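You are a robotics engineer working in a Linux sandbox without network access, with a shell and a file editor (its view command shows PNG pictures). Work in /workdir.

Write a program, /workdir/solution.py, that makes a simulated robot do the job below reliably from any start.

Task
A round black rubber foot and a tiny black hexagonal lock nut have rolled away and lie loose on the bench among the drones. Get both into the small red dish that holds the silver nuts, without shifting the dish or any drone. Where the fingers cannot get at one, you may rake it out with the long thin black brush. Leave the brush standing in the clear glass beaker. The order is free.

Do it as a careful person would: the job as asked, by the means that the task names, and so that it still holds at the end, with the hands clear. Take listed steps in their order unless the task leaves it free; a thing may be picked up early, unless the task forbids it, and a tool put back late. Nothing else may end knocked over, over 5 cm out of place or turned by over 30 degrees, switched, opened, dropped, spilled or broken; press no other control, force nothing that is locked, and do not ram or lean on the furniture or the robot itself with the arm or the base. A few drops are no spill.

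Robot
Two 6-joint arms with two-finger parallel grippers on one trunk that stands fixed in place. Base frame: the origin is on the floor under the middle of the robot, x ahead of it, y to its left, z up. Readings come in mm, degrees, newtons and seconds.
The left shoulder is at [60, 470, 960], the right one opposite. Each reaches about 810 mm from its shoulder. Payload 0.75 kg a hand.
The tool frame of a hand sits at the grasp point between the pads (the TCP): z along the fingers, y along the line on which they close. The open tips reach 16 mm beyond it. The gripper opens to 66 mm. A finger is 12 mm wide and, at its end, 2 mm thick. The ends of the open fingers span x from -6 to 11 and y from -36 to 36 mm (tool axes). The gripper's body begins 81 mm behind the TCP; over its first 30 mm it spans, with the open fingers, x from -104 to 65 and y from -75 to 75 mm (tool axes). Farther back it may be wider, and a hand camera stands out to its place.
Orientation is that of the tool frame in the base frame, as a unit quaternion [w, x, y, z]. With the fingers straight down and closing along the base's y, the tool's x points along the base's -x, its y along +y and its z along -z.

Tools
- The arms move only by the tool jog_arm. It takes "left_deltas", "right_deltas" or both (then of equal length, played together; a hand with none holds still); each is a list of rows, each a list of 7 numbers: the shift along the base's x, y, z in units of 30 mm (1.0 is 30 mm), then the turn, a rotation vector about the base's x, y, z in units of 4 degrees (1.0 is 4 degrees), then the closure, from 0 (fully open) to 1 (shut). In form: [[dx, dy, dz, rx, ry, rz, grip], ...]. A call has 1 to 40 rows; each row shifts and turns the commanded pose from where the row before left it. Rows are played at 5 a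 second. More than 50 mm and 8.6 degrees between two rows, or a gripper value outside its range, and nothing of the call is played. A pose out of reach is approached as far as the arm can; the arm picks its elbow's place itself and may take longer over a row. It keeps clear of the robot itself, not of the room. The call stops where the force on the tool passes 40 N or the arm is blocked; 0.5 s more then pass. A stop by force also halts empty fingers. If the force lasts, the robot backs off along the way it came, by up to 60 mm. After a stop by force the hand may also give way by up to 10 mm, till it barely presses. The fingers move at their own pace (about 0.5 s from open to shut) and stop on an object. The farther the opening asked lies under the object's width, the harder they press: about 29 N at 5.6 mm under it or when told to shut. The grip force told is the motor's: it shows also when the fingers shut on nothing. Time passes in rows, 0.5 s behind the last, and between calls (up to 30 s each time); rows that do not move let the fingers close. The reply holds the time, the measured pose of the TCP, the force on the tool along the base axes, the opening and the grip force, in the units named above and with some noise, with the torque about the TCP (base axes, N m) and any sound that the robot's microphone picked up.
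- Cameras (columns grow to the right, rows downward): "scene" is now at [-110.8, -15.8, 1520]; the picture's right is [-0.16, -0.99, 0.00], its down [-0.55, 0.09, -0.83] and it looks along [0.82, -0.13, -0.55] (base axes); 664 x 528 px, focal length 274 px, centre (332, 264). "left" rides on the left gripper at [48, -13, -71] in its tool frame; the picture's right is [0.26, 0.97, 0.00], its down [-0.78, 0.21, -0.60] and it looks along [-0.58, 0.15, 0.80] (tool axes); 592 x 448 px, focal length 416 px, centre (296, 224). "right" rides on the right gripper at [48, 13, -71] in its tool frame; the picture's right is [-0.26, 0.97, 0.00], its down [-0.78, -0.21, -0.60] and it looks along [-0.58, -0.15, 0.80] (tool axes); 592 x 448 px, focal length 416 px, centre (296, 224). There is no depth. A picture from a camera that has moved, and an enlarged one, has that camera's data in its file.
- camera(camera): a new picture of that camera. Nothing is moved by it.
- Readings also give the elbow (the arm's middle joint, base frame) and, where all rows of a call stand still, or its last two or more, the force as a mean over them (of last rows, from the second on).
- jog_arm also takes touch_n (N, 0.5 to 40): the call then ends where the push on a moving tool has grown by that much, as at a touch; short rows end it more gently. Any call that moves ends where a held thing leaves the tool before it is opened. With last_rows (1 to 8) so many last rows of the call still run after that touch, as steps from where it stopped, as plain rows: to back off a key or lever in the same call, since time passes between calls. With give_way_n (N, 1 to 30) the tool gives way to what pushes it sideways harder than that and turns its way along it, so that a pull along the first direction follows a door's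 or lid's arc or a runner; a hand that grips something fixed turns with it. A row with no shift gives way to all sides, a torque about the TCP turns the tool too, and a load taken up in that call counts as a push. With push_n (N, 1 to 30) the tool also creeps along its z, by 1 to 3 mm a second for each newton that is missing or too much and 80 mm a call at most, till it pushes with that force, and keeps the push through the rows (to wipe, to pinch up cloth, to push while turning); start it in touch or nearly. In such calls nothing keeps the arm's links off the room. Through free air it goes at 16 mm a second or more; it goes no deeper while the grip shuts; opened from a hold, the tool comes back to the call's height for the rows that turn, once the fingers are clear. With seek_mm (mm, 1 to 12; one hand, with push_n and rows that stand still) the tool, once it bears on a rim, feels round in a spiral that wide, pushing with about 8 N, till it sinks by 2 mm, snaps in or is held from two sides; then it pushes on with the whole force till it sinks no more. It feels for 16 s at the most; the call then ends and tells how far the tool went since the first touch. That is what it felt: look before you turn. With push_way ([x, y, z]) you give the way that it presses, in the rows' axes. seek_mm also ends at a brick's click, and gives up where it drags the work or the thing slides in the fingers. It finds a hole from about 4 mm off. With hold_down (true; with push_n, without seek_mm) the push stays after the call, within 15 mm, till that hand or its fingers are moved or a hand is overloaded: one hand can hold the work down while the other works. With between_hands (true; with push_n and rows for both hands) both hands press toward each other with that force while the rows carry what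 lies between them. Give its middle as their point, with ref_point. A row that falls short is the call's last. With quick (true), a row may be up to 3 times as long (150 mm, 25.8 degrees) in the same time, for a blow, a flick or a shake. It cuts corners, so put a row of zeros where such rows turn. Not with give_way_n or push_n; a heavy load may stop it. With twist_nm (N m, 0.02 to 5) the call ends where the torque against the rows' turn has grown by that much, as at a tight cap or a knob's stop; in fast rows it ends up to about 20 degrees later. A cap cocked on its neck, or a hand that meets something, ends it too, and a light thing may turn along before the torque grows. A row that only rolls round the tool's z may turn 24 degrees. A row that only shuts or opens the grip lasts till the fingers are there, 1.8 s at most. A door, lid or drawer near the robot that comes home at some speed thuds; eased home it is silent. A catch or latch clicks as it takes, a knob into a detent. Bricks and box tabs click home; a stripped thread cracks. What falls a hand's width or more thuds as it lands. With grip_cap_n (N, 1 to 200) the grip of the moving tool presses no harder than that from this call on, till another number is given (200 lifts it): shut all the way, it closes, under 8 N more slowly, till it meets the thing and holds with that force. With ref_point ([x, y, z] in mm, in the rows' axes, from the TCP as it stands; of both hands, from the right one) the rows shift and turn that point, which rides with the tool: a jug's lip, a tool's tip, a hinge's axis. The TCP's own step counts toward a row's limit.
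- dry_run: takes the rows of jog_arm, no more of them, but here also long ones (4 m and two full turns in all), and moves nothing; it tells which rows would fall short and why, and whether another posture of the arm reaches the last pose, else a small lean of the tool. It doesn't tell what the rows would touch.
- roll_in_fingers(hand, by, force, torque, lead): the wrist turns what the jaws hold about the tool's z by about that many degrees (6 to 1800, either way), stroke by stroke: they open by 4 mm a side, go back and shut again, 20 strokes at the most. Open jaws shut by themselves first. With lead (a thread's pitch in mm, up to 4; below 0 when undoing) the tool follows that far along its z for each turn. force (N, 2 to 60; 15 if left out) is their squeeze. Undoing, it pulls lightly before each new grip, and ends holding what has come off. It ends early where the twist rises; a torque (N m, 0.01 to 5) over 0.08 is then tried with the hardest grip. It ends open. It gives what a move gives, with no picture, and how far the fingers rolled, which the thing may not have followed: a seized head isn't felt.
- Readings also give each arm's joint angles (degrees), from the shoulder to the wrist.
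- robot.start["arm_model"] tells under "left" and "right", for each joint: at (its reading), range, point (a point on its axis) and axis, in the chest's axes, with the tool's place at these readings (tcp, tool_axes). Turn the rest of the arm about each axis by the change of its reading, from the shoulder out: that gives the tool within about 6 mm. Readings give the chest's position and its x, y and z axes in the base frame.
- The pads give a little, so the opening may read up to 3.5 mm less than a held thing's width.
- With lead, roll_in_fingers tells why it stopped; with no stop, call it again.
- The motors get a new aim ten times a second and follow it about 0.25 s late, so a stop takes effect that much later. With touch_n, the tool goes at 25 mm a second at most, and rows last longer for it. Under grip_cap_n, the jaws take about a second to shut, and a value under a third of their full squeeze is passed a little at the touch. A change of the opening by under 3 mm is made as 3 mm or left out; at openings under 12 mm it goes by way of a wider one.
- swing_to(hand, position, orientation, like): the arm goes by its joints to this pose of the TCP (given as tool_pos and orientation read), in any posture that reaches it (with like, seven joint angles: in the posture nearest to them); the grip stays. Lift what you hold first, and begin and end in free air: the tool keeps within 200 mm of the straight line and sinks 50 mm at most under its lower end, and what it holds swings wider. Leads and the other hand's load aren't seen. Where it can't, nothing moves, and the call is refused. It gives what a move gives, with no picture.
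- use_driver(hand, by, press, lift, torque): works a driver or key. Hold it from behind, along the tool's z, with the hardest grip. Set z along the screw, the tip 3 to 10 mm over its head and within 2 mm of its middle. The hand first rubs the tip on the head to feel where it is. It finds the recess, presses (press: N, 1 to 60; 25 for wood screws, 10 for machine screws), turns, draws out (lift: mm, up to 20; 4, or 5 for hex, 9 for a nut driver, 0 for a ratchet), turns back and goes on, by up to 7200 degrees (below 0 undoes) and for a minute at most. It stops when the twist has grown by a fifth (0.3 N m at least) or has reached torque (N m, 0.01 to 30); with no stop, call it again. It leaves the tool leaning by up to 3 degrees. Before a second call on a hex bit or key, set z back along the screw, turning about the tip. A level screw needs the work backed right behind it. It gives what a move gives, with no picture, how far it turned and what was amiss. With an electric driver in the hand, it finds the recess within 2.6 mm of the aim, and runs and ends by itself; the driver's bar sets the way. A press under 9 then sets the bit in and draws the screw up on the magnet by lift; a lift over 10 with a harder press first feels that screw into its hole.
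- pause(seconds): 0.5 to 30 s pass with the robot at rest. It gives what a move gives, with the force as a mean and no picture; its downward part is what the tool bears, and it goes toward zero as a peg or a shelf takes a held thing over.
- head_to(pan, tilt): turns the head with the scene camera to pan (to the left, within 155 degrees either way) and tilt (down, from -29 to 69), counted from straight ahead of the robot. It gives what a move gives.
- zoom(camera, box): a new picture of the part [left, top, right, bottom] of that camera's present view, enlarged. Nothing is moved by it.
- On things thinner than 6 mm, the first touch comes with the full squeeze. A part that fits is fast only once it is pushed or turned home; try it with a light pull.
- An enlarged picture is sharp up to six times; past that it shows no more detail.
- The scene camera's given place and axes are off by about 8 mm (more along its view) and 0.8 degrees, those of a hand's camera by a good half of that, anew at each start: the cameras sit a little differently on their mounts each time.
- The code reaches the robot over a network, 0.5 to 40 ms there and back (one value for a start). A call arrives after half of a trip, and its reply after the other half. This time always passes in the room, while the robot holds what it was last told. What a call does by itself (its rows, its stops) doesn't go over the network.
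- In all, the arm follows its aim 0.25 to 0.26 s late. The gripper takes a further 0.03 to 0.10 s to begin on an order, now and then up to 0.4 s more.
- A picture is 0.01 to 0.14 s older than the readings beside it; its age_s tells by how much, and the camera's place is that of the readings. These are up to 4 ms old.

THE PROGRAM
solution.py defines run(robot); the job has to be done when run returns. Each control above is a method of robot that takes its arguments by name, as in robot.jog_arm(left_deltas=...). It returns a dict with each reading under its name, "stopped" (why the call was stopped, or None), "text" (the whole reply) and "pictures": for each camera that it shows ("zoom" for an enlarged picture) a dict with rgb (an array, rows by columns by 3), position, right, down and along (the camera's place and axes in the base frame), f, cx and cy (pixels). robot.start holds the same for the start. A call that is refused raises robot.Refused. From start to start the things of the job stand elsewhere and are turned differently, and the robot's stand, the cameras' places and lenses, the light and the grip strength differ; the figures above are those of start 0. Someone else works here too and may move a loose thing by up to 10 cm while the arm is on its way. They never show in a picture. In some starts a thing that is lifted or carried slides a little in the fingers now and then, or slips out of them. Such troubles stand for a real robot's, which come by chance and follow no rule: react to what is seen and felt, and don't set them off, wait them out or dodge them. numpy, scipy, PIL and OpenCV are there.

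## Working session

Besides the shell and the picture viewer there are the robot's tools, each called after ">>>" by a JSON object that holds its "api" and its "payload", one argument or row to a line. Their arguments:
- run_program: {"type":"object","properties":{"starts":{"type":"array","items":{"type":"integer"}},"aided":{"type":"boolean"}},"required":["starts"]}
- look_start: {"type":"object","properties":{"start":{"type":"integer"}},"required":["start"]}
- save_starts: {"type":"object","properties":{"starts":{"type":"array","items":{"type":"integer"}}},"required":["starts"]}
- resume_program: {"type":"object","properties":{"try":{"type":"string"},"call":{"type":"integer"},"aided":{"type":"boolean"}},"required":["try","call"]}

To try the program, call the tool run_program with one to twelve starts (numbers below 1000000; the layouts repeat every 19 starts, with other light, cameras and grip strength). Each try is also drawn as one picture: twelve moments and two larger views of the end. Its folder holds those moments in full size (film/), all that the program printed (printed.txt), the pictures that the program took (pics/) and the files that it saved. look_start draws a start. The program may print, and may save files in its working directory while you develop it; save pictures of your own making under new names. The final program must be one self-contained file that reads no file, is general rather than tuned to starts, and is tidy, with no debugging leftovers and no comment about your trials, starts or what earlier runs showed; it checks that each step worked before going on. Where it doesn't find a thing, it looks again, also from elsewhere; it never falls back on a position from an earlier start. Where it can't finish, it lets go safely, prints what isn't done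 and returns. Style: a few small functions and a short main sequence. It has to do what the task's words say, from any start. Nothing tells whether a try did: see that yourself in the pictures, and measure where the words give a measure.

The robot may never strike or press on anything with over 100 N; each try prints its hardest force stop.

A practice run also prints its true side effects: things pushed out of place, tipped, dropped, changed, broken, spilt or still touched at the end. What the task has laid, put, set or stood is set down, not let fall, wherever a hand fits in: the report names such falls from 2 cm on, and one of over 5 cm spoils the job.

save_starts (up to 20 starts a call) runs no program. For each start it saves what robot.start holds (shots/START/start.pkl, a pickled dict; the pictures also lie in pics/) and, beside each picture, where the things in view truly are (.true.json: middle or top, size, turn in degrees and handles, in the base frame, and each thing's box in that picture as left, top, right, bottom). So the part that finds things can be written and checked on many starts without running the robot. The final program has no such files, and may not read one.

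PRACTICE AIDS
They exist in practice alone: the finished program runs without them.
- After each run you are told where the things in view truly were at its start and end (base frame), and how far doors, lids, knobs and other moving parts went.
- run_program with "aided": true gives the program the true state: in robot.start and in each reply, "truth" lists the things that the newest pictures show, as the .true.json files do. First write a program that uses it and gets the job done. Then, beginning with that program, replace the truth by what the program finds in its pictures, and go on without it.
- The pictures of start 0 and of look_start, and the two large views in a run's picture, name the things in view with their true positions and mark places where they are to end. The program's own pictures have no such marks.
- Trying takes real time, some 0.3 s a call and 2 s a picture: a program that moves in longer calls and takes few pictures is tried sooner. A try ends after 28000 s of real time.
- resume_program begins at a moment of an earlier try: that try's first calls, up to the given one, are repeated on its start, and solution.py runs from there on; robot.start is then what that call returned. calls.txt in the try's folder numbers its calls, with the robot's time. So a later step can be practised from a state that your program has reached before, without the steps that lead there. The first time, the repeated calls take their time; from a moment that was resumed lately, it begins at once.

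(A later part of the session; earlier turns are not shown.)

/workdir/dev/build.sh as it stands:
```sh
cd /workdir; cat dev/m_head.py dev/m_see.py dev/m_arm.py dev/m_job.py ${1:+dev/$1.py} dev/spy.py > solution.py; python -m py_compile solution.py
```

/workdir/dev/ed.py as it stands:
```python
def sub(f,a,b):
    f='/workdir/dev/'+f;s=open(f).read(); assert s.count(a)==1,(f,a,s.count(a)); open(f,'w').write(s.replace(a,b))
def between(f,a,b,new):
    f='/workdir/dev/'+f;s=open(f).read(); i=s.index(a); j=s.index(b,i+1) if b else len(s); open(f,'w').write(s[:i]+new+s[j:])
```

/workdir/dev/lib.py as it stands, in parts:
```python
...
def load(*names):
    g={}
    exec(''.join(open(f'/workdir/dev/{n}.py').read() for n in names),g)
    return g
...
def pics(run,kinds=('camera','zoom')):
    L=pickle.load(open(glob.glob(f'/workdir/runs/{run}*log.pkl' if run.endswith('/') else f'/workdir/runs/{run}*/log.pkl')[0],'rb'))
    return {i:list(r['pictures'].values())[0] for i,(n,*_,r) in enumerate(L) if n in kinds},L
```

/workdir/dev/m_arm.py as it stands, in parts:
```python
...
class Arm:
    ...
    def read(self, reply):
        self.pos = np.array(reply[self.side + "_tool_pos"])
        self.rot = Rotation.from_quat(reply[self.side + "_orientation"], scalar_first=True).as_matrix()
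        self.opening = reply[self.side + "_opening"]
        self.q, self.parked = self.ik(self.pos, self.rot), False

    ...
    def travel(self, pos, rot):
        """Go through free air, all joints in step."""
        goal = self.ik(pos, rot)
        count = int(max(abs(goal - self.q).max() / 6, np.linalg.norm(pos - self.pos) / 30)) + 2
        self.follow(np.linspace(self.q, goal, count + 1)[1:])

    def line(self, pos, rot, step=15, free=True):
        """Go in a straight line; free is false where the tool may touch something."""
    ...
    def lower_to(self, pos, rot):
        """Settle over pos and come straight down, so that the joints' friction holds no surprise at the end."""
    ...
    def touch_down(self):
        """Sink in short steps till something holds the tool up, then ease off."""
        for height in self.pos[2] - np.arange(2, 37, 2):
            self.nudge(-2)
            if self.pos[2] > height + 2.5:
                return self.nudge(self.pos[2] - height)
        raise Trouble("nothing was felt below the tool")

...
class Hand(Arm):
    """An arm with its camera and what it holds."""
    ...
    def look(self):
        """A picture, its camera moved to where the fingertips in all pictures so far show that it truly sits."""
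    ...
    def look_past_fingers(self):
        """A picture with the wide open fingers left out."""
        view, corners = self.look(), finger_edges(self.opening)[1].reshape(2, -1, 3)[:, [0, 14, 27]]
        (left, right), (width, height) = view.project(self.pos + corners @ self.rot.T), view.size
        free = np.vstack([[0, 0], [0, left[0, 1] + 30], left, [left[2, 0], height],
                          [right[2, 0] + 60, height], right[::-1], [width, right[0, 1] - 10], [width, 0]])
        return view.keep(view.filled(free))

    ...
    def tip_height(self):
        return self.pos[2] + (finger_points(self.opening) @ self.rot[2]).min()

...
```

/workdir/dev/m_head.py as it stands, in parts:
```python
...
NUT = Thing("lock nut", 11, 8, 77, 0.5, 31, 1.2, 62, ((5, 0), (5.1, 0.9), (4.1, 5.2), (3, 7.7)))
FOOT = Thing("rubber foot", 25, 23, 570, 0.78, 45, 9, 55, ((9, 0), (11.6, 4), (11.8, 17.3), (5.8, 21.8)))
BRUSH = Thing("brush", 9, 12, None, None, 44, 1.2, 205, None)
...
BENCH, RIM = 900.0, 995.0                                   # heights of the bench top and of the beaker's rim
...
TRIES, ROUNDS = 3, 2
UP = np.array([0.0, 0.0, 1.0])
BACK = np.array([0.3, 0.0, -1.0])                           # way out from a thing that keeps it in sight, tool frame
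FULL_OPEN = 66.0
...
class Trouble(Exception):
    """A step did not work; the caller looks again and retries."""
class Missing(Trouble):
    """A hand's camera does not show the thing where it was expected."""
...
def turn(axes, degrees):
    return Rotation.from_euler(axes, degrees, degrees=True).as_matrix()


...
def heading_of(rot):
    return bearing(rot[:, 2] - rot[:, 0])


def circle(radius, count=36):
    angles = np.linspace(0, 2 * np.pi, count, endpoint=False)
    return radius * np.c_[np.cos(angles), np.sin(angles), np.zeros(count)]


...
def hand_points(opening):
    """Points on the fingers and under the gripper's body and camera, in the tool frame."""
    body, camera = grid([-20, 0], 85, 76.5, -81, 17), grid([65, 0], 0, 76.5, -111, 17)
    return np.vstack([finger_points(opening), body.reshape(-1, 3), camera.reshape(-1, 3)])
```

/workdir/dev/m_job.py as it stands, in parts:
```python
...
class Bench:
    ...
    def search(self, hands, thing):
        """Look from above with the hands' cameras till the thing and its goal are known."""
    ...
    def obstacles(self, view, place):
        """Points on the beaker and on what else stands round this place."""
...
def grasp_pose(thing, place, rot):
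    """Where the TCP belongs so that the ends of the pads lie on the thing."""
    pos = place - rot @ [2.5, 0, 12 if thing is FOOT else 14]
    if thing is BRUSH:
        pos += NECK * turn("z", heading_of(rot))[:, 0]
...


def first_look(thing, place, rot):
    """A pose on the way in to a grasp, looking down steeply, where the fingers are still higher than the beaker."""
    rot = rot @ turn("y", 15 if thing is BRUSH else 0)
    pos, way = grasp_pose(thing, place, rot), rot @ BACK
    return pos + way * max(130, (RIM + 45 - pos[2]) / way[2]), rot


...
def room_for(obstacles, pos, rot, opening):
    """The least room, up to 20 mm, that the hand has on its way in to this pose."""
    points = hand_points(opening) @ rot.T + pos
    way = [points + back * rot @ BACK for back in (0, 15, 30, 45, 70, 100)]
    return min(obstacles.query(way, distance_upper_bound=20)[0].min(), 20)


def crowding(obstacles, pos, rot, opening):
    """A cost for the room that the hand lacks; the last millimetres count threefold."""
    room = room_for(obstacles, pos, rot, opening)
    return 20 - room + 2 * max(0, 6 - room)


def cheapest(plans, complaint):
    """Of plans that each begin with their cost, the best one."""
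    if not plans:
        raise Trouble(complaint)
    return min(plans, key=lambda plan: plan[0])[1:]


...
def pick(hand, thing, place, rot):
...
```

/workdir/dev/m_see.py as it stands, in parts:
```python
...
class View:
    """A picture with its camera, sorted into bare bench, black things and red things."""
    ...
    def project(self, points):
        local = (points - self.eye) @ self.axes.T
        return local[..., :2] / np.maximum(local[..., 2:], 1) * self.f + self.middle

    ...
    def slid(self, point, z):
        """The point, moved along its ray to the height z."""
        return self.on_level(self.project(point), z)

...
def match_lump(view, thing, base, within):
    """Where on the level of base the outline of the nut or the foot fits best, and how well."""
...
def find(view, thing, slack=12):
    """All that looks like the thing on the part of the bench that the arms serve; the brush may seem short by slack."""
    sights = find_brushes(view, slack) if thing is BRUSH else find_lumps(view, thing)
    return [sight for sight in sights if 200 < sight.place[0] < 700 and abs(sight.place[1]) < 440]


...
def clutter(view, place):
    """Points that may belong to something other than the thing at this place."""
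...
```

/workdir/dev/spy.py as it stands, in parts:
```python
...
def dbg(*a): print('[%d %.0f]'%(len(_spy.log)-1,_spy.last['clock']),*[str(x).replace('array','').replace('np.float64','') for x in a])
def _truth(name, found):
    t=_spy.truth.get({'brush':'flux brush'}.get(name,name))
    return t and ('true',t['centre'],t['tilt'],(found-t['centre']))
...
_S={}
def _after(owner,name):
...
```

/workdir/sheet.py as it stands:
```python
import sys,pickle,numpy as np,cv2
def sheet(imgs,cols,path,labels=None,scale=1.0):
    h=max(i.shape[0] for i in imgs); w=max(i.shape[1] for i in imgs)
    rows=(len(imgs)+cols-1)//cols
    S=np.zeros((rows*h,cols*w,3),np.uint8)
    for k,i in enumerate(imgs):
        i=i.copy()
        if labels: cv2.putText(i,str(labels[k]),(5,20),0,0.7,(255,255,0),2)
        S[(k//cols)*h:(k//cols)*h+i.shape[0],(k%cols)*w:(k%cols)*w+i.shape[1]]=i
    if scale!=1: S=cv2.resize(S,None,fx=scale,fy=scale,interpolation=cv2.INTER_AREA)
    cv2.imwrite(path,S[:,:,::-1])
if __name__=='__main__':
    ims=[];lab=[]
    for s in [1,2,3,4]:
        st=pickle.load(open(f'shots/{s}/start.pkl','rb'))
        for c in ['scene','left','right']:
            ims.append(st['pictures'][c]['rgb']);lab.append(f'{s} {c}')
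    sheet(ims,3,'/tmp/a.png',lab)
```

```bash
cd /workdir; cat dev/m_job.py
```

```text
# ---------------------------------------------------------------- planning


class Bench:
    """What the cameras have shown of the bench."""

    def __init__(self, robot):
        self.robot, self.placed, self.misses = robot, set(), []
        robot.head_to(pan=0, tilt=47)
        self.survey()

    def survey(self):
        """Look anew with the head camera; both hands are parked."""
        self.whole, self.view = head_view(self.robot)
        self.beaker, self.dish, self.contents, self.sights = None, None, [], {thing: [] for thing in THINGS}
        self.add("scene", self.whole, self.view)
        if self.beaker is not None and brush_stands(self.view, self.beaker):
            self.placed.add(BRUSH)

    def add(self, camera, whole, view):
        """Take from this view what is not yet known; whole is the camera's picture that the view shows a part of."""
        if self.beaker is None:
            self.beaker = find_beaker(view, [500, 150], 230, 400)
        if (dish := find_dish(view)) and dish.seen > 240:
            contents = dish_contents(close_up(self.robot, camera, whole, dish.middle, 150), dish)
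            self.placed |= {thing for thing, _ in contents}
            if self.dish is None:
                self.dish, self.contents = dish._replace(middle=view.slid(dish.middle, BENCH)), contents
        for thing in THINGS:
            self.sights[thing] += [sight for sight in find(view, thing)
                                   if all(np.linalg.norm(sight.place - miss) > 8 for miss in self.misses)]

    def shows(self, thing):
        """Whether the thing is at its goal, or both it and its goal are in sight."""
        goal = self.beaker if thing is BRUSH else self.dish
        return thing in self.placed or bool(self.sights[thing]) and goal is not None

    def search(self, hands, thing):
        """Look from above with the hands' cameras till the thing and its goal are known."""
        for hand in hands:
            places = np.array([[420, 60, BENCH], [420, 290, BENCH], [570, 300, BENCH], [570, 130, BENCH]])
            for place in ([self.dish.middle] if self.dish else []) + list(places * [1, np.sign(hand.shoulder[1]), 1]):
                view = hand.look_down_at(place)
                self.add(hand.side, view, view)
                if self.shows(thing):
                    return hand.park()
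            hand.park()
        self.misses = []
        raise Trouble(f"the {thing.name} or its goal is nowhere in sight")

    def obstacles(self, view, place):
        """Points on the beaker and on what else stands round this place."""
        points = [clutter(view, place)]
        if self.beaker is not None:
            top = 80 if BRUSH in self.placed else 1
            points += [circle(BEAKER_RADIUS + 3) + self.beaker + up * UP for up in range(-90, top, 6)]
        return KDTree(np.vstack(points))


def grasp_pose(thing, place, rot):
    """Where the TCP belongs so that the ends of the pads lie on the thing."""
    pos = place - rot @ [2.5, 0, 12 if thing is FOOT else 14]
    if thing is BRUSH:
        pos += NECK * turn("z", heading_of(rot))[:, 0]
    return np.r_[pos[:2], place[2] + thing.hover - (finger_points(thing.opening) @ rot[2]).min()]


def first_look(thing, place, rot):
    """A pose on the way in to a grasp, looking down steeply, where the fingers are still higher than the beaker."""
    rot = rot @ turn("y", 15 if thing is BRUSH else 0)
    pos, way = grasp_pose(thing, place, rot), rot @ BACK
    return pos + way * max(130, (RIM + 45 - pos[2]) / way[2]), rot


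def upright(rot, heading):
    """The turn of a hand that took the lying brush at rot, once the brush's end points down."""
    return turn("ZY", [heading + 180, 90]) @ turn("z", -heading_of(rot)) @ rot


def room_for(obstacles, pos, rot, opening):
    """The least room, up to 20 mm, that the hand has on its way in to this pose."""
    points = hand_points(opening) @ rot.T + pos
    way = [points + back * rot @ BACK for back in (0, 15, 30, 45, 70, 100)]
    return min(obstacles.query(way, distance_upper_bound=20)[0].min(), 20)


def crowding(obstacles, pos, rot, opening):
    """A cost for the room that the hand lacks; the last millimetres count threefold."""
    room = room_for(obstacles, pos, rot, opening)
    return 20 - room + 2 * max(0, 6 - room)


def cheapest(plans, complaint):
    """Of plans that each begin with their cost, the best one."""
    if not plans:
        raise Trouble(complaint)
    return min(plans, key=lambda plan: plan[0])[1:]


def plan_lump(hands, bench, thing, sight):
    """The hand and turn that take the nut or the foot with the most room and, tilted about alike, reach the dish."""
    place, obstacles, plans = sight.place, bench.obstacles(sight.view, sight.place), []
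    for hand, tilt in product(hands, range(0, 46, 5)):
        outward, more = bearing(bench.dish.middle - hand.shoulder), 10 if thing is NUT else 0
        over_dish = bench.dish.middle + 30 * UP, tool_rot(outward, tilt + more)
        for swing in range(-90, 91, 10) if hand.margin(*over_dish) > 5 else []:
            rot = tool_rot(bearing(place - hand.shoulder) + swing, tilt)
            pos = grasp_pose(thing, place, rot)
            if min(hand.margin(pos, rot), hand.margin(*first_look(thing, place, rot))) > 4:
                cost = crowding(obstacles, pos, rot, thing.opening) + abs(swing) / 20 + tilt / 3
                plans.append((cost + hand.strain(pos, rot) + hand.strain(*over_dish) / 2, hand, rot))
    return cheapest(plans, f"no hand reaches both the {thing.name} and the dish")


def free_spots(bench, thing):
    """The roomiest spots in the dish's frame, and the room there; the nut leaves the best one to the foot."""
    spots = grid([0, 0], 26, 20, 0).reshape(-1, 3)
    room = (DISH_CORE + 8.5 - abs(spots))[:, :2].min(axis=1)
    for other, spot in bench.contents:
        room = np.minimum(room, np.linalg.norm(spots - spot, axis=1) - other.width / 2)
    if thing is NUT and FOOT not in bench.placed:
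        room = np.minimum(room, np.linalg.norm(spots - spots[room.argmax()], axis=1) - FOOT.width / 2 - 1)
    best = np.argsort(-room)[:1 if thing is FOOT else 150]
    return spots[best], room[best] - thing.width / 2


def plan_spot(hand, bench, shift):
    """The spot in the dish's frame and the turn of the hand that keep clear of what lies in and around the dish."""
    (thing, _, picked, base), dish, plans = hand.load, bench.dish, []
    spots, room = free_spots(bench, thing)
    inside = KDTree(np.vstack([dish_wall()] + [circle(other.width / 2 - 1, 18) + spot + up * UP for other, spot
                                               in bench.contents for up in range(4, other.height + 3, 3)]))
    around = bench.obstacles(bench.view, dish.middle)
    for more, swing in product(range(0, 21, 5), range(-60, 61, 5)):
        rot = tool_rot(bearing(dish.middle - hand.shoulder) + swing, np.degrees(np.arccos(-picked[2, 2])) + more)
        fingers = (finger_points(hand.opening + 6) - base) @ rot.T @ dish.rot
        clear = inside.query(spots[:, None] + 2 * UP + fingers, distance_upper_bound=9)[0].min(axis=1)
        score = np.minimum(clear, 8) + np.minimum(room, 6)
        pos = dish.middle + dish.rot @ spots[score.argmax()] - rot @ base
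        if hand.margin(pos + shift + 30 * UP, rot) > 3:
            cost = crowding(around, pos, rot, hand.opening) / 2 + abs(swing) / 30 + more * thing.width / 60
            plans.append((cost + hand.strain(pos + shift, rot) - score.max(), spots[score.argmax()], rot))
    return cheapest(plans, "the dish is out of reach")


def plan_brush(hands, bench, sight):
    """The hand and turn that take the brush next to its head, and the heading at which it goes into the beaker."""
    place, obstacles, plans = sight.place, bench.obstacles(sight.view, sight.place), []
    for hand, tilt, lean in product(hands, (20, 25, 30, 35), (0, -8, 8, -16, 16)):
        rot = turn("ZXY", [sight.heading, lean, 180 - tilt])
        pos = grasp_pose(BRUSH, place, rot)
        poses = first_look(BRUSH, place, rot), (pos, rot), (pos + BRUSH.lift * UP, rot)
        if min(hand.margin(*pose) for pose in poses) < 3:
            continue
        cost = crowding(obstacles, pos, rot, BRUSH.opening) + hand.strain(pos, rot)
        cost += abs(tilt - 30) / 5 + abs(lean) / 3
        for swing in range(-80, 81, 10):
            inward = bearing(bench.beaker - hand.shoulder) + swing
            low, high = ((bench.beaker + up * UP, upright(rot, inward)) for up in (10, 130))
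            if min(hand.margin(*low), hand.margin(*high)) > 5:
                hides = max(0, 50 - abs(inward - bearing(bench.beaker - bench.view.eye)))
                plans.append((cost + hand.strain(*high) + abs(swing) / 20 + hides / 5, hand, rot, inward))
    return cheapest(plans, "no hand reaches both the brush and the beaker")


# ---------------------------------------------------------------- the steps


def track(view, thing, place, within):
    """Follow the nut or the foot by its edges, which also show in the hand's shadow."""
    place, score = match_lump(view, thing, place, within)
    if score < 0.35:
        raise Trouble(f"the {thing.name} is no longer before the fingers")
    return place


def locate(view, thing, place, rot, within):
    """The thing's place in a picture of the hand's camera, and the hand's turn, which is set along the brush."""
    for sight in find(view, thing, slack=45):
        if np.linalg.norm(sight.place - place) < within:
            if thing is BRUSH:
                return sight.place, turn("z", sight.heading - heading_of(rot)) @ rot
            return track(view, thing, sight.place, 8), rot
    raise Missing(f"the {thing.name} is not where it was seen")


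def close_in(hand, thing, place, rot):
    """Come down round the thing by sight till the fingers feel the bench. Gives its place and the hand's turn."""
    pos, steep = first_look(thing, place, rot)
    hand.travel(np.r_[pos[:2], max(pos[2], RIM + 100)], steep)
    hand.line(pos, steep, 25)
    place, rot = locate(hand.look(), thing, place, rot, 60)
    hand.grip = 1 - thing.opening / FULL_OPEN
    hand.line(grasp_pose(thing, place, rot) + 45 * rot @ BACK, rot)
    view = hand.look()
    place, rot = locate(view, thing, place, rot, 25) if thing is BRUSH else (track(view, thing, place, 16), rot)
    hand.lower_to(grasp_pose(thing, place, rot) + (8 - thing.hover) * UP, rot)
    hand.touch_down()
    if abs(hand.tip_height() - BENCH) > 16:
        raise Trouble("the fingers met something other than the bench")
    return view.slid(place, hand.tip_height()), rot


def centre(hand, thing, place, rot):
    """Set the open fingers evenly round the thing, just off the bench. Gives its place."""
    for moves in range(TRIES + 1):
        place = place if thing is BRUSH else track(hand.look(), thing, place, 11)
        pos = grasp_pose(thing, place, rot)
        if moves == TRIES or moves and np.linalg.norm(pos - hand.pos) < 1 + thing.width / 10:
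            return place
        hand.line(hand.pos + 8 * UP, rot, 4, free=False)
        hand.lower_to(pos, rot)


def pick(hand, thing, place, rot):
    """Grip the thing and lift it. Gives how far from the given place the arm found it."""
    found, rot = close_in(hand, thing, place, rot)
    found = centre(hand, thing, found, rot)
    if thing is not BRUSH:
        hand.open_to(0, grip_cap_n=6)                       # gently at first, so that it settles between the pads
    hand.open_to(0, grip_cap_n=200)
    if not hand.holds(thing):
        raise Trouble(f"the fingers missed the {thing.name}")
    hand.load = Load(thing, hand.pos, hand.rot, (found - hand.pos) @ hand.rot * [1, 0, 1])
    hand.line(hand.pos + thing.lift * UP, rot)
    hand.check_hold()
    return found - place


def sight_dish(hand, pos, rot, middle, yaw, within):
    """The dish's middle as the hand's camera shows it from pos or, failing that, from beside pos."""
    for aside in 0, 25, -25:
        hand.line(pos + aside * rot[:, 1], rot, 20)
        hand.check_hold()
        dish = fit_dish(hand.look(), middle, yaw)
        if dish.seen > 100 and np.linalg.norm(dish.middle - middle) < within:
            held = hand.pos + hand.rot @ hand.load.base
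            return held + (dish.middle - held) @ dish.rot @ turn("z", -yaw)     # a turned dish means a turned hand
    raise Trouble("the dish is not where it was seen")


def put_in_dish(hand, bench, shift):
    """Carry the held thing to a free spot, aim by the dish's outline and set it down."""
    spot, rot = plan_spot(hand, bench, shift)
    middle, yaw = bench.dish.middle + shift, bearing(bench.dish.rot[:, 0])
    offset = turn("z", yaw) @ spot + 5 * UP - rot @ hand.load.base
    for back, within in (90, 45), (50, 15):
        middle = sight_dish(hand, middle + offset + rot @ [30, 0, -back], rot, middle, yaw, within)
    hand.line(middle + offset + 27 * UP, rot, 12)
    hand.check_hold()
    hand.lower_to(middle + offset, rot)
    hand.let_go(5 + hand.load.thing.width / 8)
    hand.line(hand.pos + 40 * UP, rot, 8)


def aim_brush(hand, bench, tip, rot, shift):
    """Steer the brush's end (tip, in the tool frame) over the beaker. Gives the rim's middle as the arm reckons it."""
    beaker = bench.beaker
    hand.travel(beaker + shift + 35 * UP - rot @ tip, rot)
    for _ in range(TRIES + 2):
        hand.line(beaker + shift + 25 * UP - rot @ tip, rot)
        hand.check_hold()
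        end, view = hand.pos + hand.rot @ tip, close_up(hand.robot, "scene", bench.whole, beaker, 190)
        beaker, seen = find_beaker(view, beaker, 120, 120), brush_end(view, bench.view, end - shift)
        if beaker is None or seen is None:
            break
        shift = end - seen
        if np.linalg.norm((beaker - seen)[:2]) < 8:
            return beaker + shift
    raise Trouble("the brush cannot be aimed at the beaker")


def put_in_beaker(hand, bench, inward, shift):
    """Turn the brush upright, lower it to the beaker's floor and lean it toward the rim before letting go."""
    _, _, picked, base = hand.load
    tip = base + (HANDLE * turn("z", heading_of(picked))[:, 0] + 6 * UP) @ picked * [1, 0, 1]
    rot = upright(picked, inward)
    floor = aim_brush(hand, bench, tip, rot, shift) - (RIM - BENCH - 3) * UP
    hand.line(floor + 14 * UP - rot @ tip, rot, 10)
    hand.touch_down()
    rot = turn("ZYZ", [inward, 12, -inward]) @ rot
    hand.line(hand.pos + hand.rot @ tip - rot @ tip, rot, 4, free=False)
    hand.let_go(16)
    hand.line(hand.pos - 60 * rot[:, 2], rot, 10)


def bring(hands, bench, thing):
    """One go at bringing the thing to its goal."""
    if not bench.shows(thing):
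        bench.search(hands if thing is BRUSH else hands[::-1], thing)
    if thing in bench.placed:
        return
    sight = bench.sights[thing][0]
    try:
        if thing is BRUSH:
            hand, rot, inward = plan_brush(hands, bench, sight)
            put_in_beaker(hand, bench, inward, pick(hand, thing, sight.place, rot))
        else:
            hand, rot = plan_lump(hands, bench, thing, sight)
            put_in_dish(hand, bench, pick(hand, thing, sight.place, rot))
    except Missing:
        bench.misses.append(sight.place)
        raise


def run(robot):
    hands = [Hand(robot, side) for side in ("left", "right")]
    for hand in hands:
        hand.park()
    bench = Bench(robot)
    for _, thing, _ in product(range(ROUNDS), THINGS, range(TRIES)):
        if thing in bench.placed:
            continue
        try:
            bring(hands, bench, thing)
        except (Trouble, robot.Refused) as trouble:
            print("Trouble:", trouble)
        if not all([hand.withdraw() for hand in hands]):
            break
        bench.survey()
    undone = [thing.name for thing in THINGS if thing not in bench.placed]
    print("Not done: " + ", ".join(undone) if undone else "All done.")
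```

```bash
cd /workdir; cat dev/spy.py; cat dev/brief.sh; cat dev/t14.py; cat dev/lib.py
```

```text
# ---------------- development only ----------------
import pickle as _pickle, time as _time, traceback as _tb
class Spy:
    def __init__(s, robot):
        s._r = robot; s.start = robot.start; s.Refused = robot.Refused; s.log = [('start', {}, robot.start)]; s.truth = {}; s._t(robot.start); s.last=robot.start
    def _t(s, r):
        for t in r.get('truth') or []:
            s.truth[t['name']] = t
    def __getattr__(s, name):
        f = getattr(s._r, name)
        def call(**kw):
            r = f(**kw); s._t(r); s.log.append((name, kw, r))
            if 'clock' in r: s.last=r
            return r
        return call
    def dump(s): _pickle.dump(s.log, open('log.pkl', 'wb'))
def dbg(*a): print('[%d %.0f]'%(len(_spy.log)-1,_spy.last['clock']),*[str(x).replace('array','').replace('np.float64','') for x in a])
def _truth(name, found):
    t=_spy.truth.get({'brush':'flux brush'}.get(name,name))
    return t and ('true',t['centre'],t['tilt'],(found-t['centre']))
def _in_dish(name):
    t,d=_spy.truth.get(name),_spy.truth.get('nut dish')
    if t and d:
        p=(np.array(t['centre'])-d['centre'])@turn('z',d['yaw']); return 'err',min((p*s-_S['spot'] for s in (1,-1)),key=lambda e:np.linalg.norm(e[:2]))[:2],'z',t['foot_top_z'][0],'tilt',t['tilt'],'dish',d['centre'][:2]
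def _end():
    t,b=_spy.truth.get('flux brush'),_spy.truth.get('lab beaker')
    return t and b and ('brush-beaker',np.array(t['centre'])-b['centre'],t['foot_top_z'],'tilt',t['tilt'],'beaker',b['centre'],b['tilt'])
_S={}
def _after(owner,name):
    def deco(note):
        f=owner[name] if isinstance(owner,dict) else getattr(owner,name)
        def g(*a,**k):
            r=f(*a,**k)
            try: note(r,*a,**k)
            except Exception: print('spy',_tb.format_exc())
            return r
        if isinstance(owner,dict): owner[name]=g
        else: setattr(owner,name,g)
    return deco
_G=globals()
def _hr(hand,rot,place): return hand.side,'tilt',round(np.degrees(np.arccos(-rot[2,2]))),'swing',round((heading_of(rot)-bearing(place-hand.shoulder)+180)%360-180),'elbow',round(hand.ik(place+10*UP,rot)[2])
@_after(Bench,'add')
def _(r,b,cam,*a): dbg('bench',cam,'beaker',b.beaker,'dish',b.dish and (b.dish.middle[:2],round(b.dish.seen)),'sights',[[s.place[:2].round().tolist() for s in v] for v in b.sights.values()],'placed',[t.name[0] for t in b.placed])
@_after(_G,'dish_contents')
def _(r,*a): dbg('contents',*[t.name[0]+'(%d,%d)'%tuple(s[:2]) for t,s in r])
@_after(_G,'cheapest')
def _(r,plans,c): _S['cost']=round(min(p[0] for p in plans),1)
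@_after(_G,'plan_lump')
def _(r,hands,b,t,s): dbg('plan',t.name,_S['cost'],*_hr(*r,s.place))
@_after(_G,'plan_brush')
def _(r,hands,b,s): dbg('plan brush',_S['cost'],*_hr(*r[:2],s.place),'inward',round(r[2]))
@_after(_G,'plan_spot')
def _(r,h,b,s): _S['spot']=r[0];dbg('spot',r[0],_S['cost'],*_hr(h,r[1],b.dish.middle))
@_after(_G,'match_lump')
def _(r,*a): _S['score']=round(100*r[1])
@_after(_G,'track')
def _(r,v,t,p,w): dbg('track',r-p,_S['score'])
@_after(_G,'locate')
def _(r,v,t,p,*a): dbg('locate',t.name,r[0]-p,_truth(t.name,r[0]))
@_after(Hand,'look')
def _(r,h):
    if h.load is None: dbg('mount',h.mounts.reshape(-1,3)[h.evidence.argmax()])
@_after(Arm,'touch_down')
def _(r,h): dbg('touch',round(h.tip_height(),1),_spy.last[h.side+'_wrist_force'],_end() if h.load and h.load.thing is BRUSH else '')
@_after(_G,'centre')
def _(r,h,t,p,rot): dbg('centred',round(r[2],1),(grasp_pose(t,r,rot)-h.pos)@turn('z',heading_of(rot)))
@_after(_G,'pick')
def _(r,h,t,*a): dbg('lifted',t.name,h.opening,'base',h.load.base,'shift',r)
@_after(_G,'fit_dish')
def _(r,v,m,yaw):
    if _S.get('held'): dbg('dish',r.middle-m,'twist',Rotation.from_matrix(r.rot@turn('z',-yaw)).as_rotvec(degrees=True),'seen',round(r.seen),_truth('nut dish',r.middle))
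_sd=sight_dish
def sight_dish(*a):
    _S['held']=1
    try: return _sd(*a)
    finally: _S['held']=0
_lg=Hand.let_go
def _let_go(h,w):
    t=h.load and h.load.thing
    if t: dbg('letting go',t.name,h.opening,_end() if t is BRUSH else 'spot' in _S and _in_dish(t.name));_S['thing']=t
    _lg(h,w)
Hand.let_go=_let_go
@_after(_G,'put_in_dish')
def _(r,*a): dbg('left',_S['thing'].name,_in_dish(_S['thing'].name))
@_after(_G,'brush_end')
def _(r,v,b,e): dbg('end',r,'expected',e,_end())
@_after(_G,'put_in_beaker')
def _(r,*a): dbg('released',_end())
_run = run
def run(robot):
    np.set_printoptions(suppress=True, precision=1, linewidth=200)
    global _spy
    _spy = spy = Spy(robot)
    import sys
    out=sys.stdout; sys.stdout=open('dev.txt','w')
    try: _run(spy)
    except Exception: print(_tb.format_exc())
    finally:
        spy.dump(); sys.stdout.close(); sys.stdout=out
# usage: brief.sh N pattern  (last N runs)
cd /workdir
for d in $(ls -d runs/* | tail -$1); do echo "== $d"; grep -E "${2:-Trouble|lifted|] left|released|done|Error|spy}" $d/dev.txt | cut -c1-${3:-170}; done
# room seen by the hand at the first look
from lib import *
G=load('m_head','m_see','m_arm','m_job');globals().update(G)
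import re
res={};ims=[]
for f in sorted(glob.glob('/workdir/runs/02[123]*/dev.txt')):
    run=f.split('/')[3];P,L=pics(run+'/');t=None
    class R: start=L[0][2]
    for l in open(f):
        if m:=re.search(r'plan (lock|rubber|brush)\D*([\d.]+)',l): t={'lock':NUT,'rubber':FOOT,'brush':BRUSH}[m[1]];n=0;side=re.search('left|right',l)[0];cost=m[2]
        if m:=re.search(r'mount \[(.*)\]',l): mt=np.array(m[1].split(),float)
        if t and (m:=re.search(r'\[(\d+) \d+\] locate',l)):
            k=int(m[1]);n+=1
            if n>1: continue
            h=Hand(R,side);h.read([e[2] for e in L[:k] if 'clock' in e[2]][-1]);v=View(P[k]);v.eye=h.pos+h.rot@mt;h.look=lambda:v;v=h.look_past_fingers()
            s=find(v,t,45)
            if not s: print('none',run,k);continue
            rot=h.rot@turn('y',-15 if t is BRUSH else 0);p=s[0].place
            room=room_for(KDTree(clutter(v,p)),grasp_pose(t,p,rot),rot,t.opening)
            res.setdefault(t.name,[]).append((round(float(room),1),run[4:],k,cost))
for k,v in res.items(): print(k,len(v),sorted(v)[:7])
import pickle,glob,json,sys
sys.path.insert(0,'/workdir')
from sheet import sheet
def load(*names):
    g={}
    exec(''.join(open(f'/workdir/dev/{n}.py').read() for n in names),g)
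    return g
def masks(v):
    import numpy as np
    im=v.rgb.clip(0,255).astype('uint8').copy()
    im[v.black]=(0,0,255);im[v.red]=(255,0,0);im[~v.black&~v.red&~v.bare]=(0,255,0)
    return im
def pics(run,kinds=('camera','zoom')):
    L=pickle.load(open(glob.glob(f'/workdir/runs/{run}*log.pkl' if run.endswith('/') else f'/workdir/runs/{run}*/log.pkl')[0],'rb'))
    return {i:list(r['pictures'].values())[0] for i,(n,*_,r) in enumerate(L) if n in kinds},L
```

```bash
cd /workdir; ls runs | wc -l; cat > dev/t15.py <<'E'
import glob,re,numpy as np
out=[]
for f in sorted(glob.glob('/workdir/runs/0[12]*/dev.txt')):
    n=9
    for l in open(f):
        if m:=re.search(r'plan (lock|rubber|brush)',l): n=0;t=m[1]
        if m:=re.search(r'locate [a-z ]*\[(.*?)\]',l):
            n+=1
            if n==1: d=np.array(m[1].split(),float);out.append((round(np.linalg.norm(d),1),f.split('/')[3],t,d[:2].tolist()))
out.sort(reverse=True);print(len(out));[print(o) for o in out[:16]];print(np.percentile([o[0] for o in out],[10,50,90]))
E
python dev/t15.py; grep -h "Trouble" runs/02[123]*/dev.txt | sort | uniq -c; python dev/t14.py
```

```text
57
67
(np.float64(45.9), '022_start16', 'rubber', [-45.6, -5.1])
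(np.float64(32.6), '023_start24', 'lock', [4.5, 32.3])
(np.float64(29.3), '022_start16', 'lock', [-29.2, 2.4])
(np.float64(28.7), '022_start13', 'brush', [-19.0, -21.5])
(np.float64(28.5), '021_start12', 'lock', [-5.5, 28.0])
(np.float64(26.5), '023_start24', 'rubber', [-8.2, 25.2])
(np.float64(26.2), '022_start16', 'brush', [-16.1, -20.7])
(np.float64(25.8), '021_start12', 'rubber', [-2.9, 25.6])
(np.float64(25.1), '023_start25', 'brush', [-4.7, -24.7])
(np.float64(25.0), '023_start22', 'lock', [-25.0, -1.3])
(np.float64(24.9), '023_start24', 'brush', [-6.6, 24.0])
(np.float64(24.8), '023_start24', 'brush', [-5.7, 24.1])
(np.float64(24.5), '023_start24', 'lock', [-4.5, 24.1])
(np.float64(23.8), '023_start20', 'brush', [7.7, -22.5])
(np.float64(22.2), '023_start21', 'brush', [-6.9, -21.1])
(np.float64(21.6), '023_start22', 'lock', [-21.6, 0.8])
[ 5.98 14.   25.96]
      1 Trouble: stopped in row 11 (right hand): the held thing left the tool; the commanded pose is now the measured one
      1 Trouble: stopped in row 15 (right hand): the held thing left the tool; the commanded pose is now the measured one
      1 Trouble: stopped in row 2 (left hand): the force on the tool passed its limit at 40 N (the readings are from after the stop); the commanded pose is now the measured one
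      1 Trouble: stopped in row 2 (right hand): the force on the tool passed its limit at 42 N (the readings are from after the stop); the commanded pose is now the measured one
      3 Trouble: stopped in row 3 (left hand): the force on the tool passed its limit at 40 N (the readings are from after the stop); the commanded pose is now the measured one
      1 Trouble: stopped in row 3 (right hand): the held thing left the tool; the commanded pose is now the measured one
      1 Trouble: stopped in row 4 (right hand): the held thing left the tool; the commanded pose is now the measured one
      1 Trouble: the brush cannot be aimed at the beaker
      3 Trouble: the brush is not where it was seen
      6 Trouble: the brush or its goal is nowhere in sight
      2 Trouble: the lock nut is no longer before the fingers
      1 Trouble: the rubber foot is no longer before the fingers
lock nut 24 [(0.3, 'start13', 13, '22.9'), (0.9, 'start19', 13, '20.9'), (1.3, 'start25', 13, '22.3'), (1.6, 'start6', 13, '20.8'), (1.9, 'start22', 46, '34.8'), (2.2, 'start26', 13, '20.6'), (2.7, 'start16', 13, '21.1')]
rubber foot 22 [(0.7, 'start13', 55, '9.7'), (0.7, 'start22', 88, '3.3'), (0.7, 'start3', 57, '1.7'), (1.2, 'start17', 88, '6.7'), (2.9, 'start26', 56, '8.2'), (3.6, 'start21', 68, '3.3'), (6.1, 'start24', 79, '10.8')]
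brush 21 [(0.3, 'start18', 99, '3.2'), (0.6, 'start16', 108, '1.0'), (1.5, 'start12', 96, '24.8'), (2.8, 'start3', 100, '1.0'), (2.9, 'start17', 130, '1.5'), (3.4, 'start26', 99, '1.0'), (3.5, 'start19', 169, '0.5')]
```

```bash
cd /workdir; cat sheet.py; cat > dev/t16.py <<'E'
from lib import *
G=load('m_head','m_see','m_arm','m_job');globals().update(G)
import re
ims=[]
for f in sorted(glob.glob('/workdir/runs/02[123]*/dev.txt')):
    run=f.split('/')[3];P,L=pics(run+'/');t=None
    class R: start=L[0][2]
    for l in open(f):
        if m:=re.search(r'plan (lock|rubber|brush)\D*([\d.]+)',l): t={'lock':NUT,'rubber':FOOT,'brush':BRUSH}[m[1]];n=0;side=re.search('left|right',l)[0];cost=m[2]
        if m:=re.search(r'mount \[(.*)\]',l): mt=np.array(m[1].split(),float)
        if t and (m:=re.search(r'\[(\d+) \d+\] locate',l)):
            k=int(m[1]);n+=1
            if n>1: continue
            h=Hand(R,side);h.read([e[2] for e in L[:k] if 'clock' in e[2]][-1]);v=View(P[k]);v.eye=h.pos+h.rot@mt;h.look=lambda:v;v=h.look_past_fingers()
            s=find(v,t,45)
            if not s: continue
            rot=h.rot@turn('y',-15 if t is BRUSH else 0);p=s[0].place
            C=clutter(v,p);pos=grasp_pose(t,p,rot)
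            room=room_for(KDTree(C),pos,rot,t.opening)
            if room<2.5 and len(ims)<12:
                pts=hand_points(t.opening)@rot.T+pos;way=np.vstack([pts+b*rot@BACK for b in (0,15,30,45,70,100)])
                d=KDTree(way).query(C)[0];bad=C[d<4]
                im=v.rgb.clip(0,255).astype('uint8').copy();mk=v.shown&~v.bare;im[mk]=(im[mk]*0.6+np.array([0,0,100])).astype('uint8');im[~v.shown]//=2
                for u in v.project(bad): cv2.circle(im,tuple(int(x) for x in u),2,(255,0,0),-1)
                cv2.putText(im,f'{run} {t.name} {room:.1f} z{bad[:,2].min():.0f}-{bad[:,2].max():.0f}',(5,25),0,0.7,(255,255,0),2);ims.append(im)
while len(ims)%4: ims.append(ims[0]*0)
cv2.imwrite('/tmp/a.png',cv2.resize(np.vstack([np.hstack(ims[i:i+4]) for i in range(0,len(ims),4)]),None,fx=.75,fy=.75)[...,::-1])
E
python dev/t16.py
```

```text
import sys,pickle,numpy as np,cv2
def sheet(imgs,cols,path,labels=None,scale=1.0):
    h=max(i.shape[0] for i in imgs); w=max(i.shape[1] for i in imgs)
    rows=(len(imgs)+cols-1)//cols
    S=np.zeros((rows*h,cols*w,3),np.uint8)
    for k,i in enumerate(imgs):
        i=i.copy()
        if labels: cv2.putText(i,str(labels[k]),(5,20),0,0.7,(255,255,0),2)
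        S[(k//cols)*h:(k//cols)*h+i.shape[0],(k%cols)*w:(k%cols)*w+i.shape[1]]=i
    if scale!=1: S=cv2.resize(S,None,fx=scale,fy=scale,interpolation=cv2.INTER_AREA)
    cv2.imwrite(path,S[:,:,::-1])
if __name__=='__main__':
    ims=[];lab=[]
    for s in [1,2,3,4]:
        st=pickle.load(open(f'shots/{s}/start.pkl','rb'))
        for c in ['scene','left','right']:
            ims.append(st['pictures'][c]['rgb']);lab.append(f'{s} {c}')
    sheet(ims,3,'/tmp/a.png',lab)
```

View /tmp/a.png

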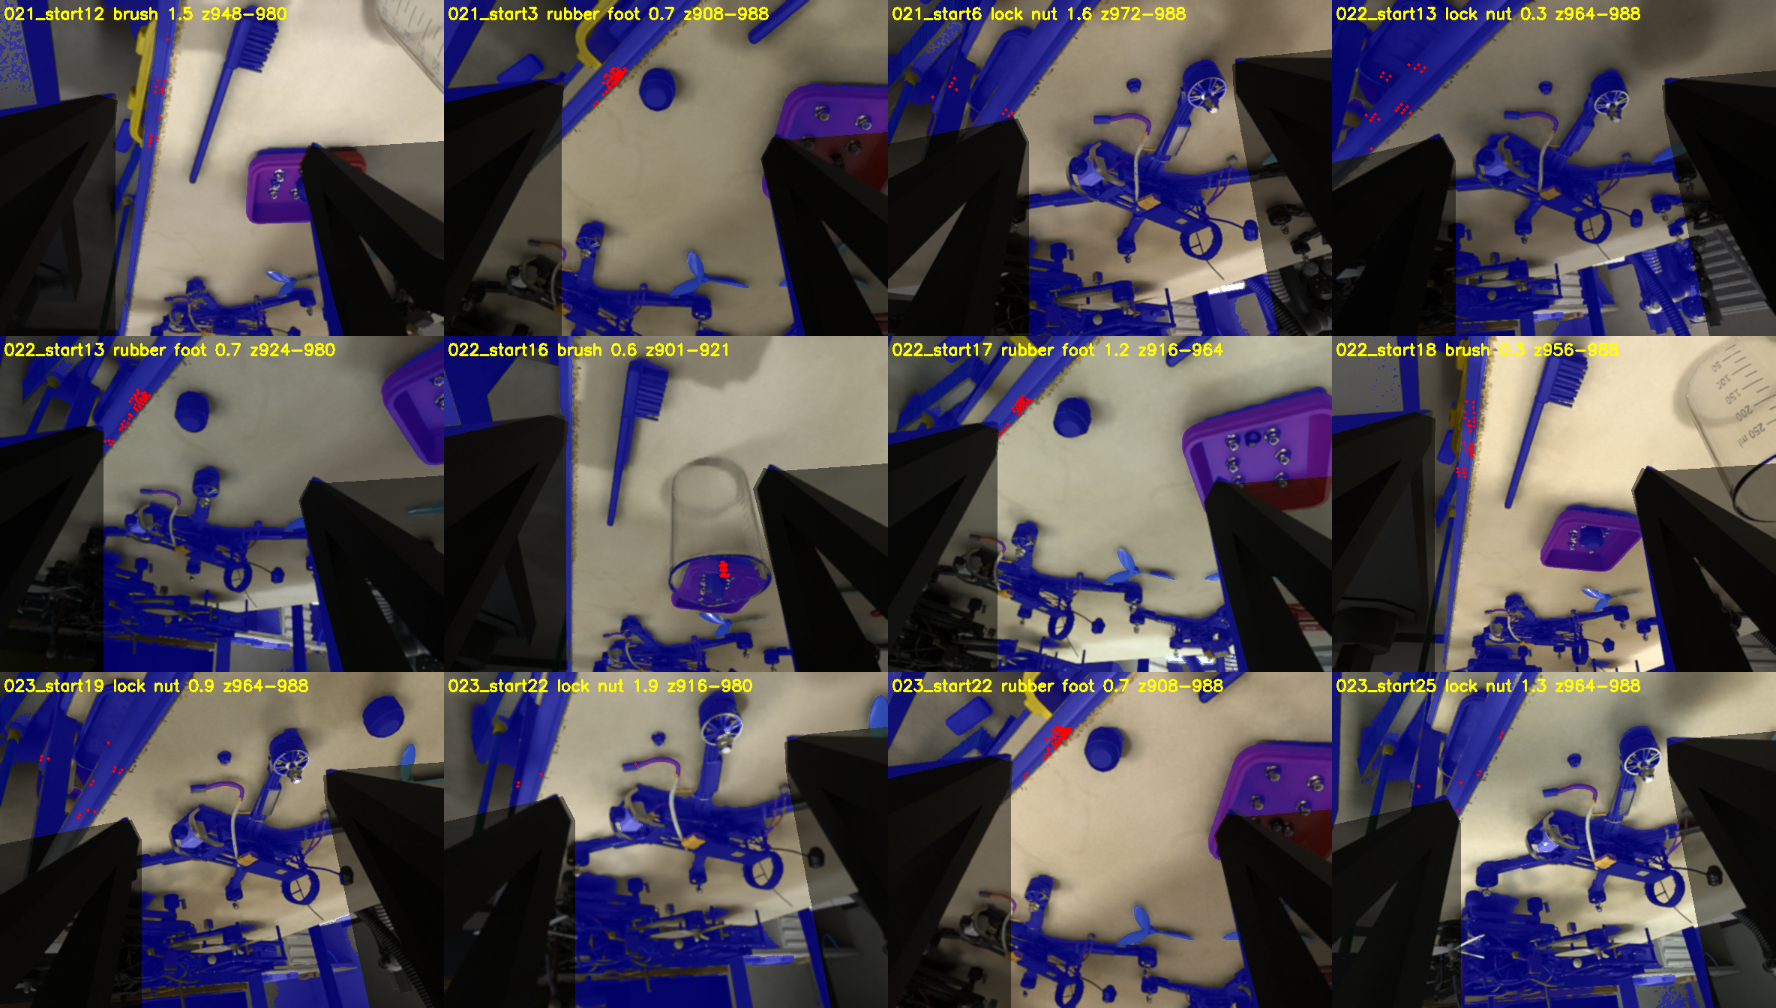

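```bash
cd /workdir/dev; cat ed.py; cat > e.py <<'E'
from ed import *
between('m_job.py','def room_for(','def cheapest(','''def crowding(obstacles, pos, rot, opening):
    """A cost for the room that the hand lacks on its way in to this pose; the last millimetres count threefold."""
    points = hand_points(opening) @ rot.T + pos
    way = [points + back * rot @ BACK for back in (0, 15, 30, 45, 70, 100)]
    room = min(obstacles.query(way, distance_upper_bound=20)[0].min(), 20)
    return 20 - room + 2 * max(0, 6 - room)


''')
between('m_job.py','def track(','def pick(','''def sight_near(view, thing, place, within):
    """The likeliest sight of the thing near this place in a picture of the hand's camera, or None."""
    return next((sight for sight in find(view, thing, slack=45) if np.linalg.norm(sight.place - place) < within), None)


def track(view, thing, place, rot, within):
    """The thing's place from close by, and the hand's turn, which is set along the brush."""
    if thing is not BRUSH:
        place, score = match_lump(view, thing, place, within)       # edges also show in the hand's shadow
        if score > 0.45:
            return place, rot
    elif sight := sight_near(view, thing, place, 2 * within):
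        return sight.place, turn("z", sight.heading - heading_of(rot)) @ rot
    raise Trouble(f"the {thing.name} is no longer before the fingers")


def close_in(hand, thing, place, rot):
    """Come down round the thing by sight till the fingers feel the bench. Gives its place and the hand's turn."""
    pos, steep = first_look(thing, place, rot)
    hand.travel(np.r_[pos[:2], max(pos[2], RIM + 100)], steep)
    hand.line(pos, steep, 25)
    sight = sight_near(hand.look_past_fingers(), thing, place, 45)
    if sight is None:
        raise Missing(f"the {thing.name} is not where it was seen")
    place, rot = track(sight.view, thing, sight.place, rot, 8)
    hand.grip = 1 - thing.opening / FULL_OPEN
    hand.line(grasp_pose(thing, place, rot) + 45 * rot @ BACK, rot)
    view = hand.look_past_fingers()
    place, rot = track(view, thing, place, rot, 13)
    hand.lower_to(grasp_pose(thing, place, rot) + (8 - thing.hover) * UP, rot)
    hand.touch_down()
    if abs(hand.tip_height() - BENCH) > 16:
        raise Trouble("the fingers met something other than the bench")
    return view.slid(place, hand.tip_height()), rot


def centre(hand, thing, place, rot):
    """Set the open fingers evenly round the thing, just off the bench. Gives its place."""
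    for moves in range(TRIES + 1):
        if thing is not BRUSH:
            place, _ = track(hand.look(), thing, place, rot, 9)
        pos = grasp_pose(thing, place, rot)
        if moves == TRIES or moves and np.linalg.norm(pos - hand.pos) < 1 + thing.width / 10:
            return place
        hand.line(hand.pos + 8 * UP, rot, 4, free=False)
        hand.lower_to(pos, rot)


''')
sub('m_job.py','(90, 45), (50, 15)','(90, 55), (50, 15)')
sub('m_arm.py','A picture with the wide open fingers left out.','A picture with the open fingers left out.')
between('spy.py',"@_after(_G,'track')","@_after(Hand,'look')","""@_after(_G,'track')
def _(r,v,t,p,rot,w): dbg('track',r[0]-p,_S['score'] if t is not BRUSH else round(heading_of(r[1])-heading_of(rot),1))
@_after(_G,'sight_near')
def _(r,v,t,p,w):
    if w>40: dbg('locate',t.name,r and r.place-p,r and _truth(t.name,r.place))
""")
E
python e.py; sh build.sh; cd ..; python -c "import solution"; grep -n "def sight_near" -B3 dev/m_job.py | head; grep -n "def crowding" -B3 -A9 dev/m_job.py; grep -h "track" runs/02[123]*/dev.txt | python -c "
import sys,re,numpy as np
d=np.array([re.search(r'track \[(.*)\]',l)[1].split() for l in sys.stdin],float);print(np.sort(abs(d[:,:2]).max(1))[-25:])"
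```

```text
def sub(f,a,b):
    f='/workdir/dev/'+f;s=open(f).read(); assert s.count(a)==1,(f,a,s.count(a)); open(f,'w').write(s.replace(a,b))
def between(f,a,b,new):
    f='/workdir/dev/'+f;s=open(f).read(); i=s.index(a); j=s.index(b,i+1) if b else len(s); open(f,'w').write(s[:i]+new+s[j:])
163-# ---------------------------------------------------------------- the steps
164-
165-
166:def sight_near(view, thing, place, within):
79-    return turn("ZY", [heading + 180, 90]) @ turn("z", -heading_of(rot)) @ rot
80-
81-
82:def crowding(obstacles, pos, rot, opening):
83-    """A cost for the room that the hand lacks on its way in to this pose; the last millimetres count threefold."""
84-    points = hand_points(opening) @ rot.T + pos
85-    way = [points + back * rot @ BACK for back in (0, 15, 30, 45, 70, 100)]
86-    room = min(obstacles.query(way, distance_upper_bound=20)[0].min(), 20)
87-    return 20 - room + 2 * max(0, 6 - room)
88-
89-
90-def cheapest(plans, complaint):
91-    """Of plans that each begin with their cost, the best one."""
[ 3.5  3.5  3.5  3.5  3.5  3.5  3.5  3.5  3.5  3.5  4.   4.5  4.5  5.
  5.   5.   5.5  5.5  6.   6.   7.   7.5  8.   9.  16. ]
```

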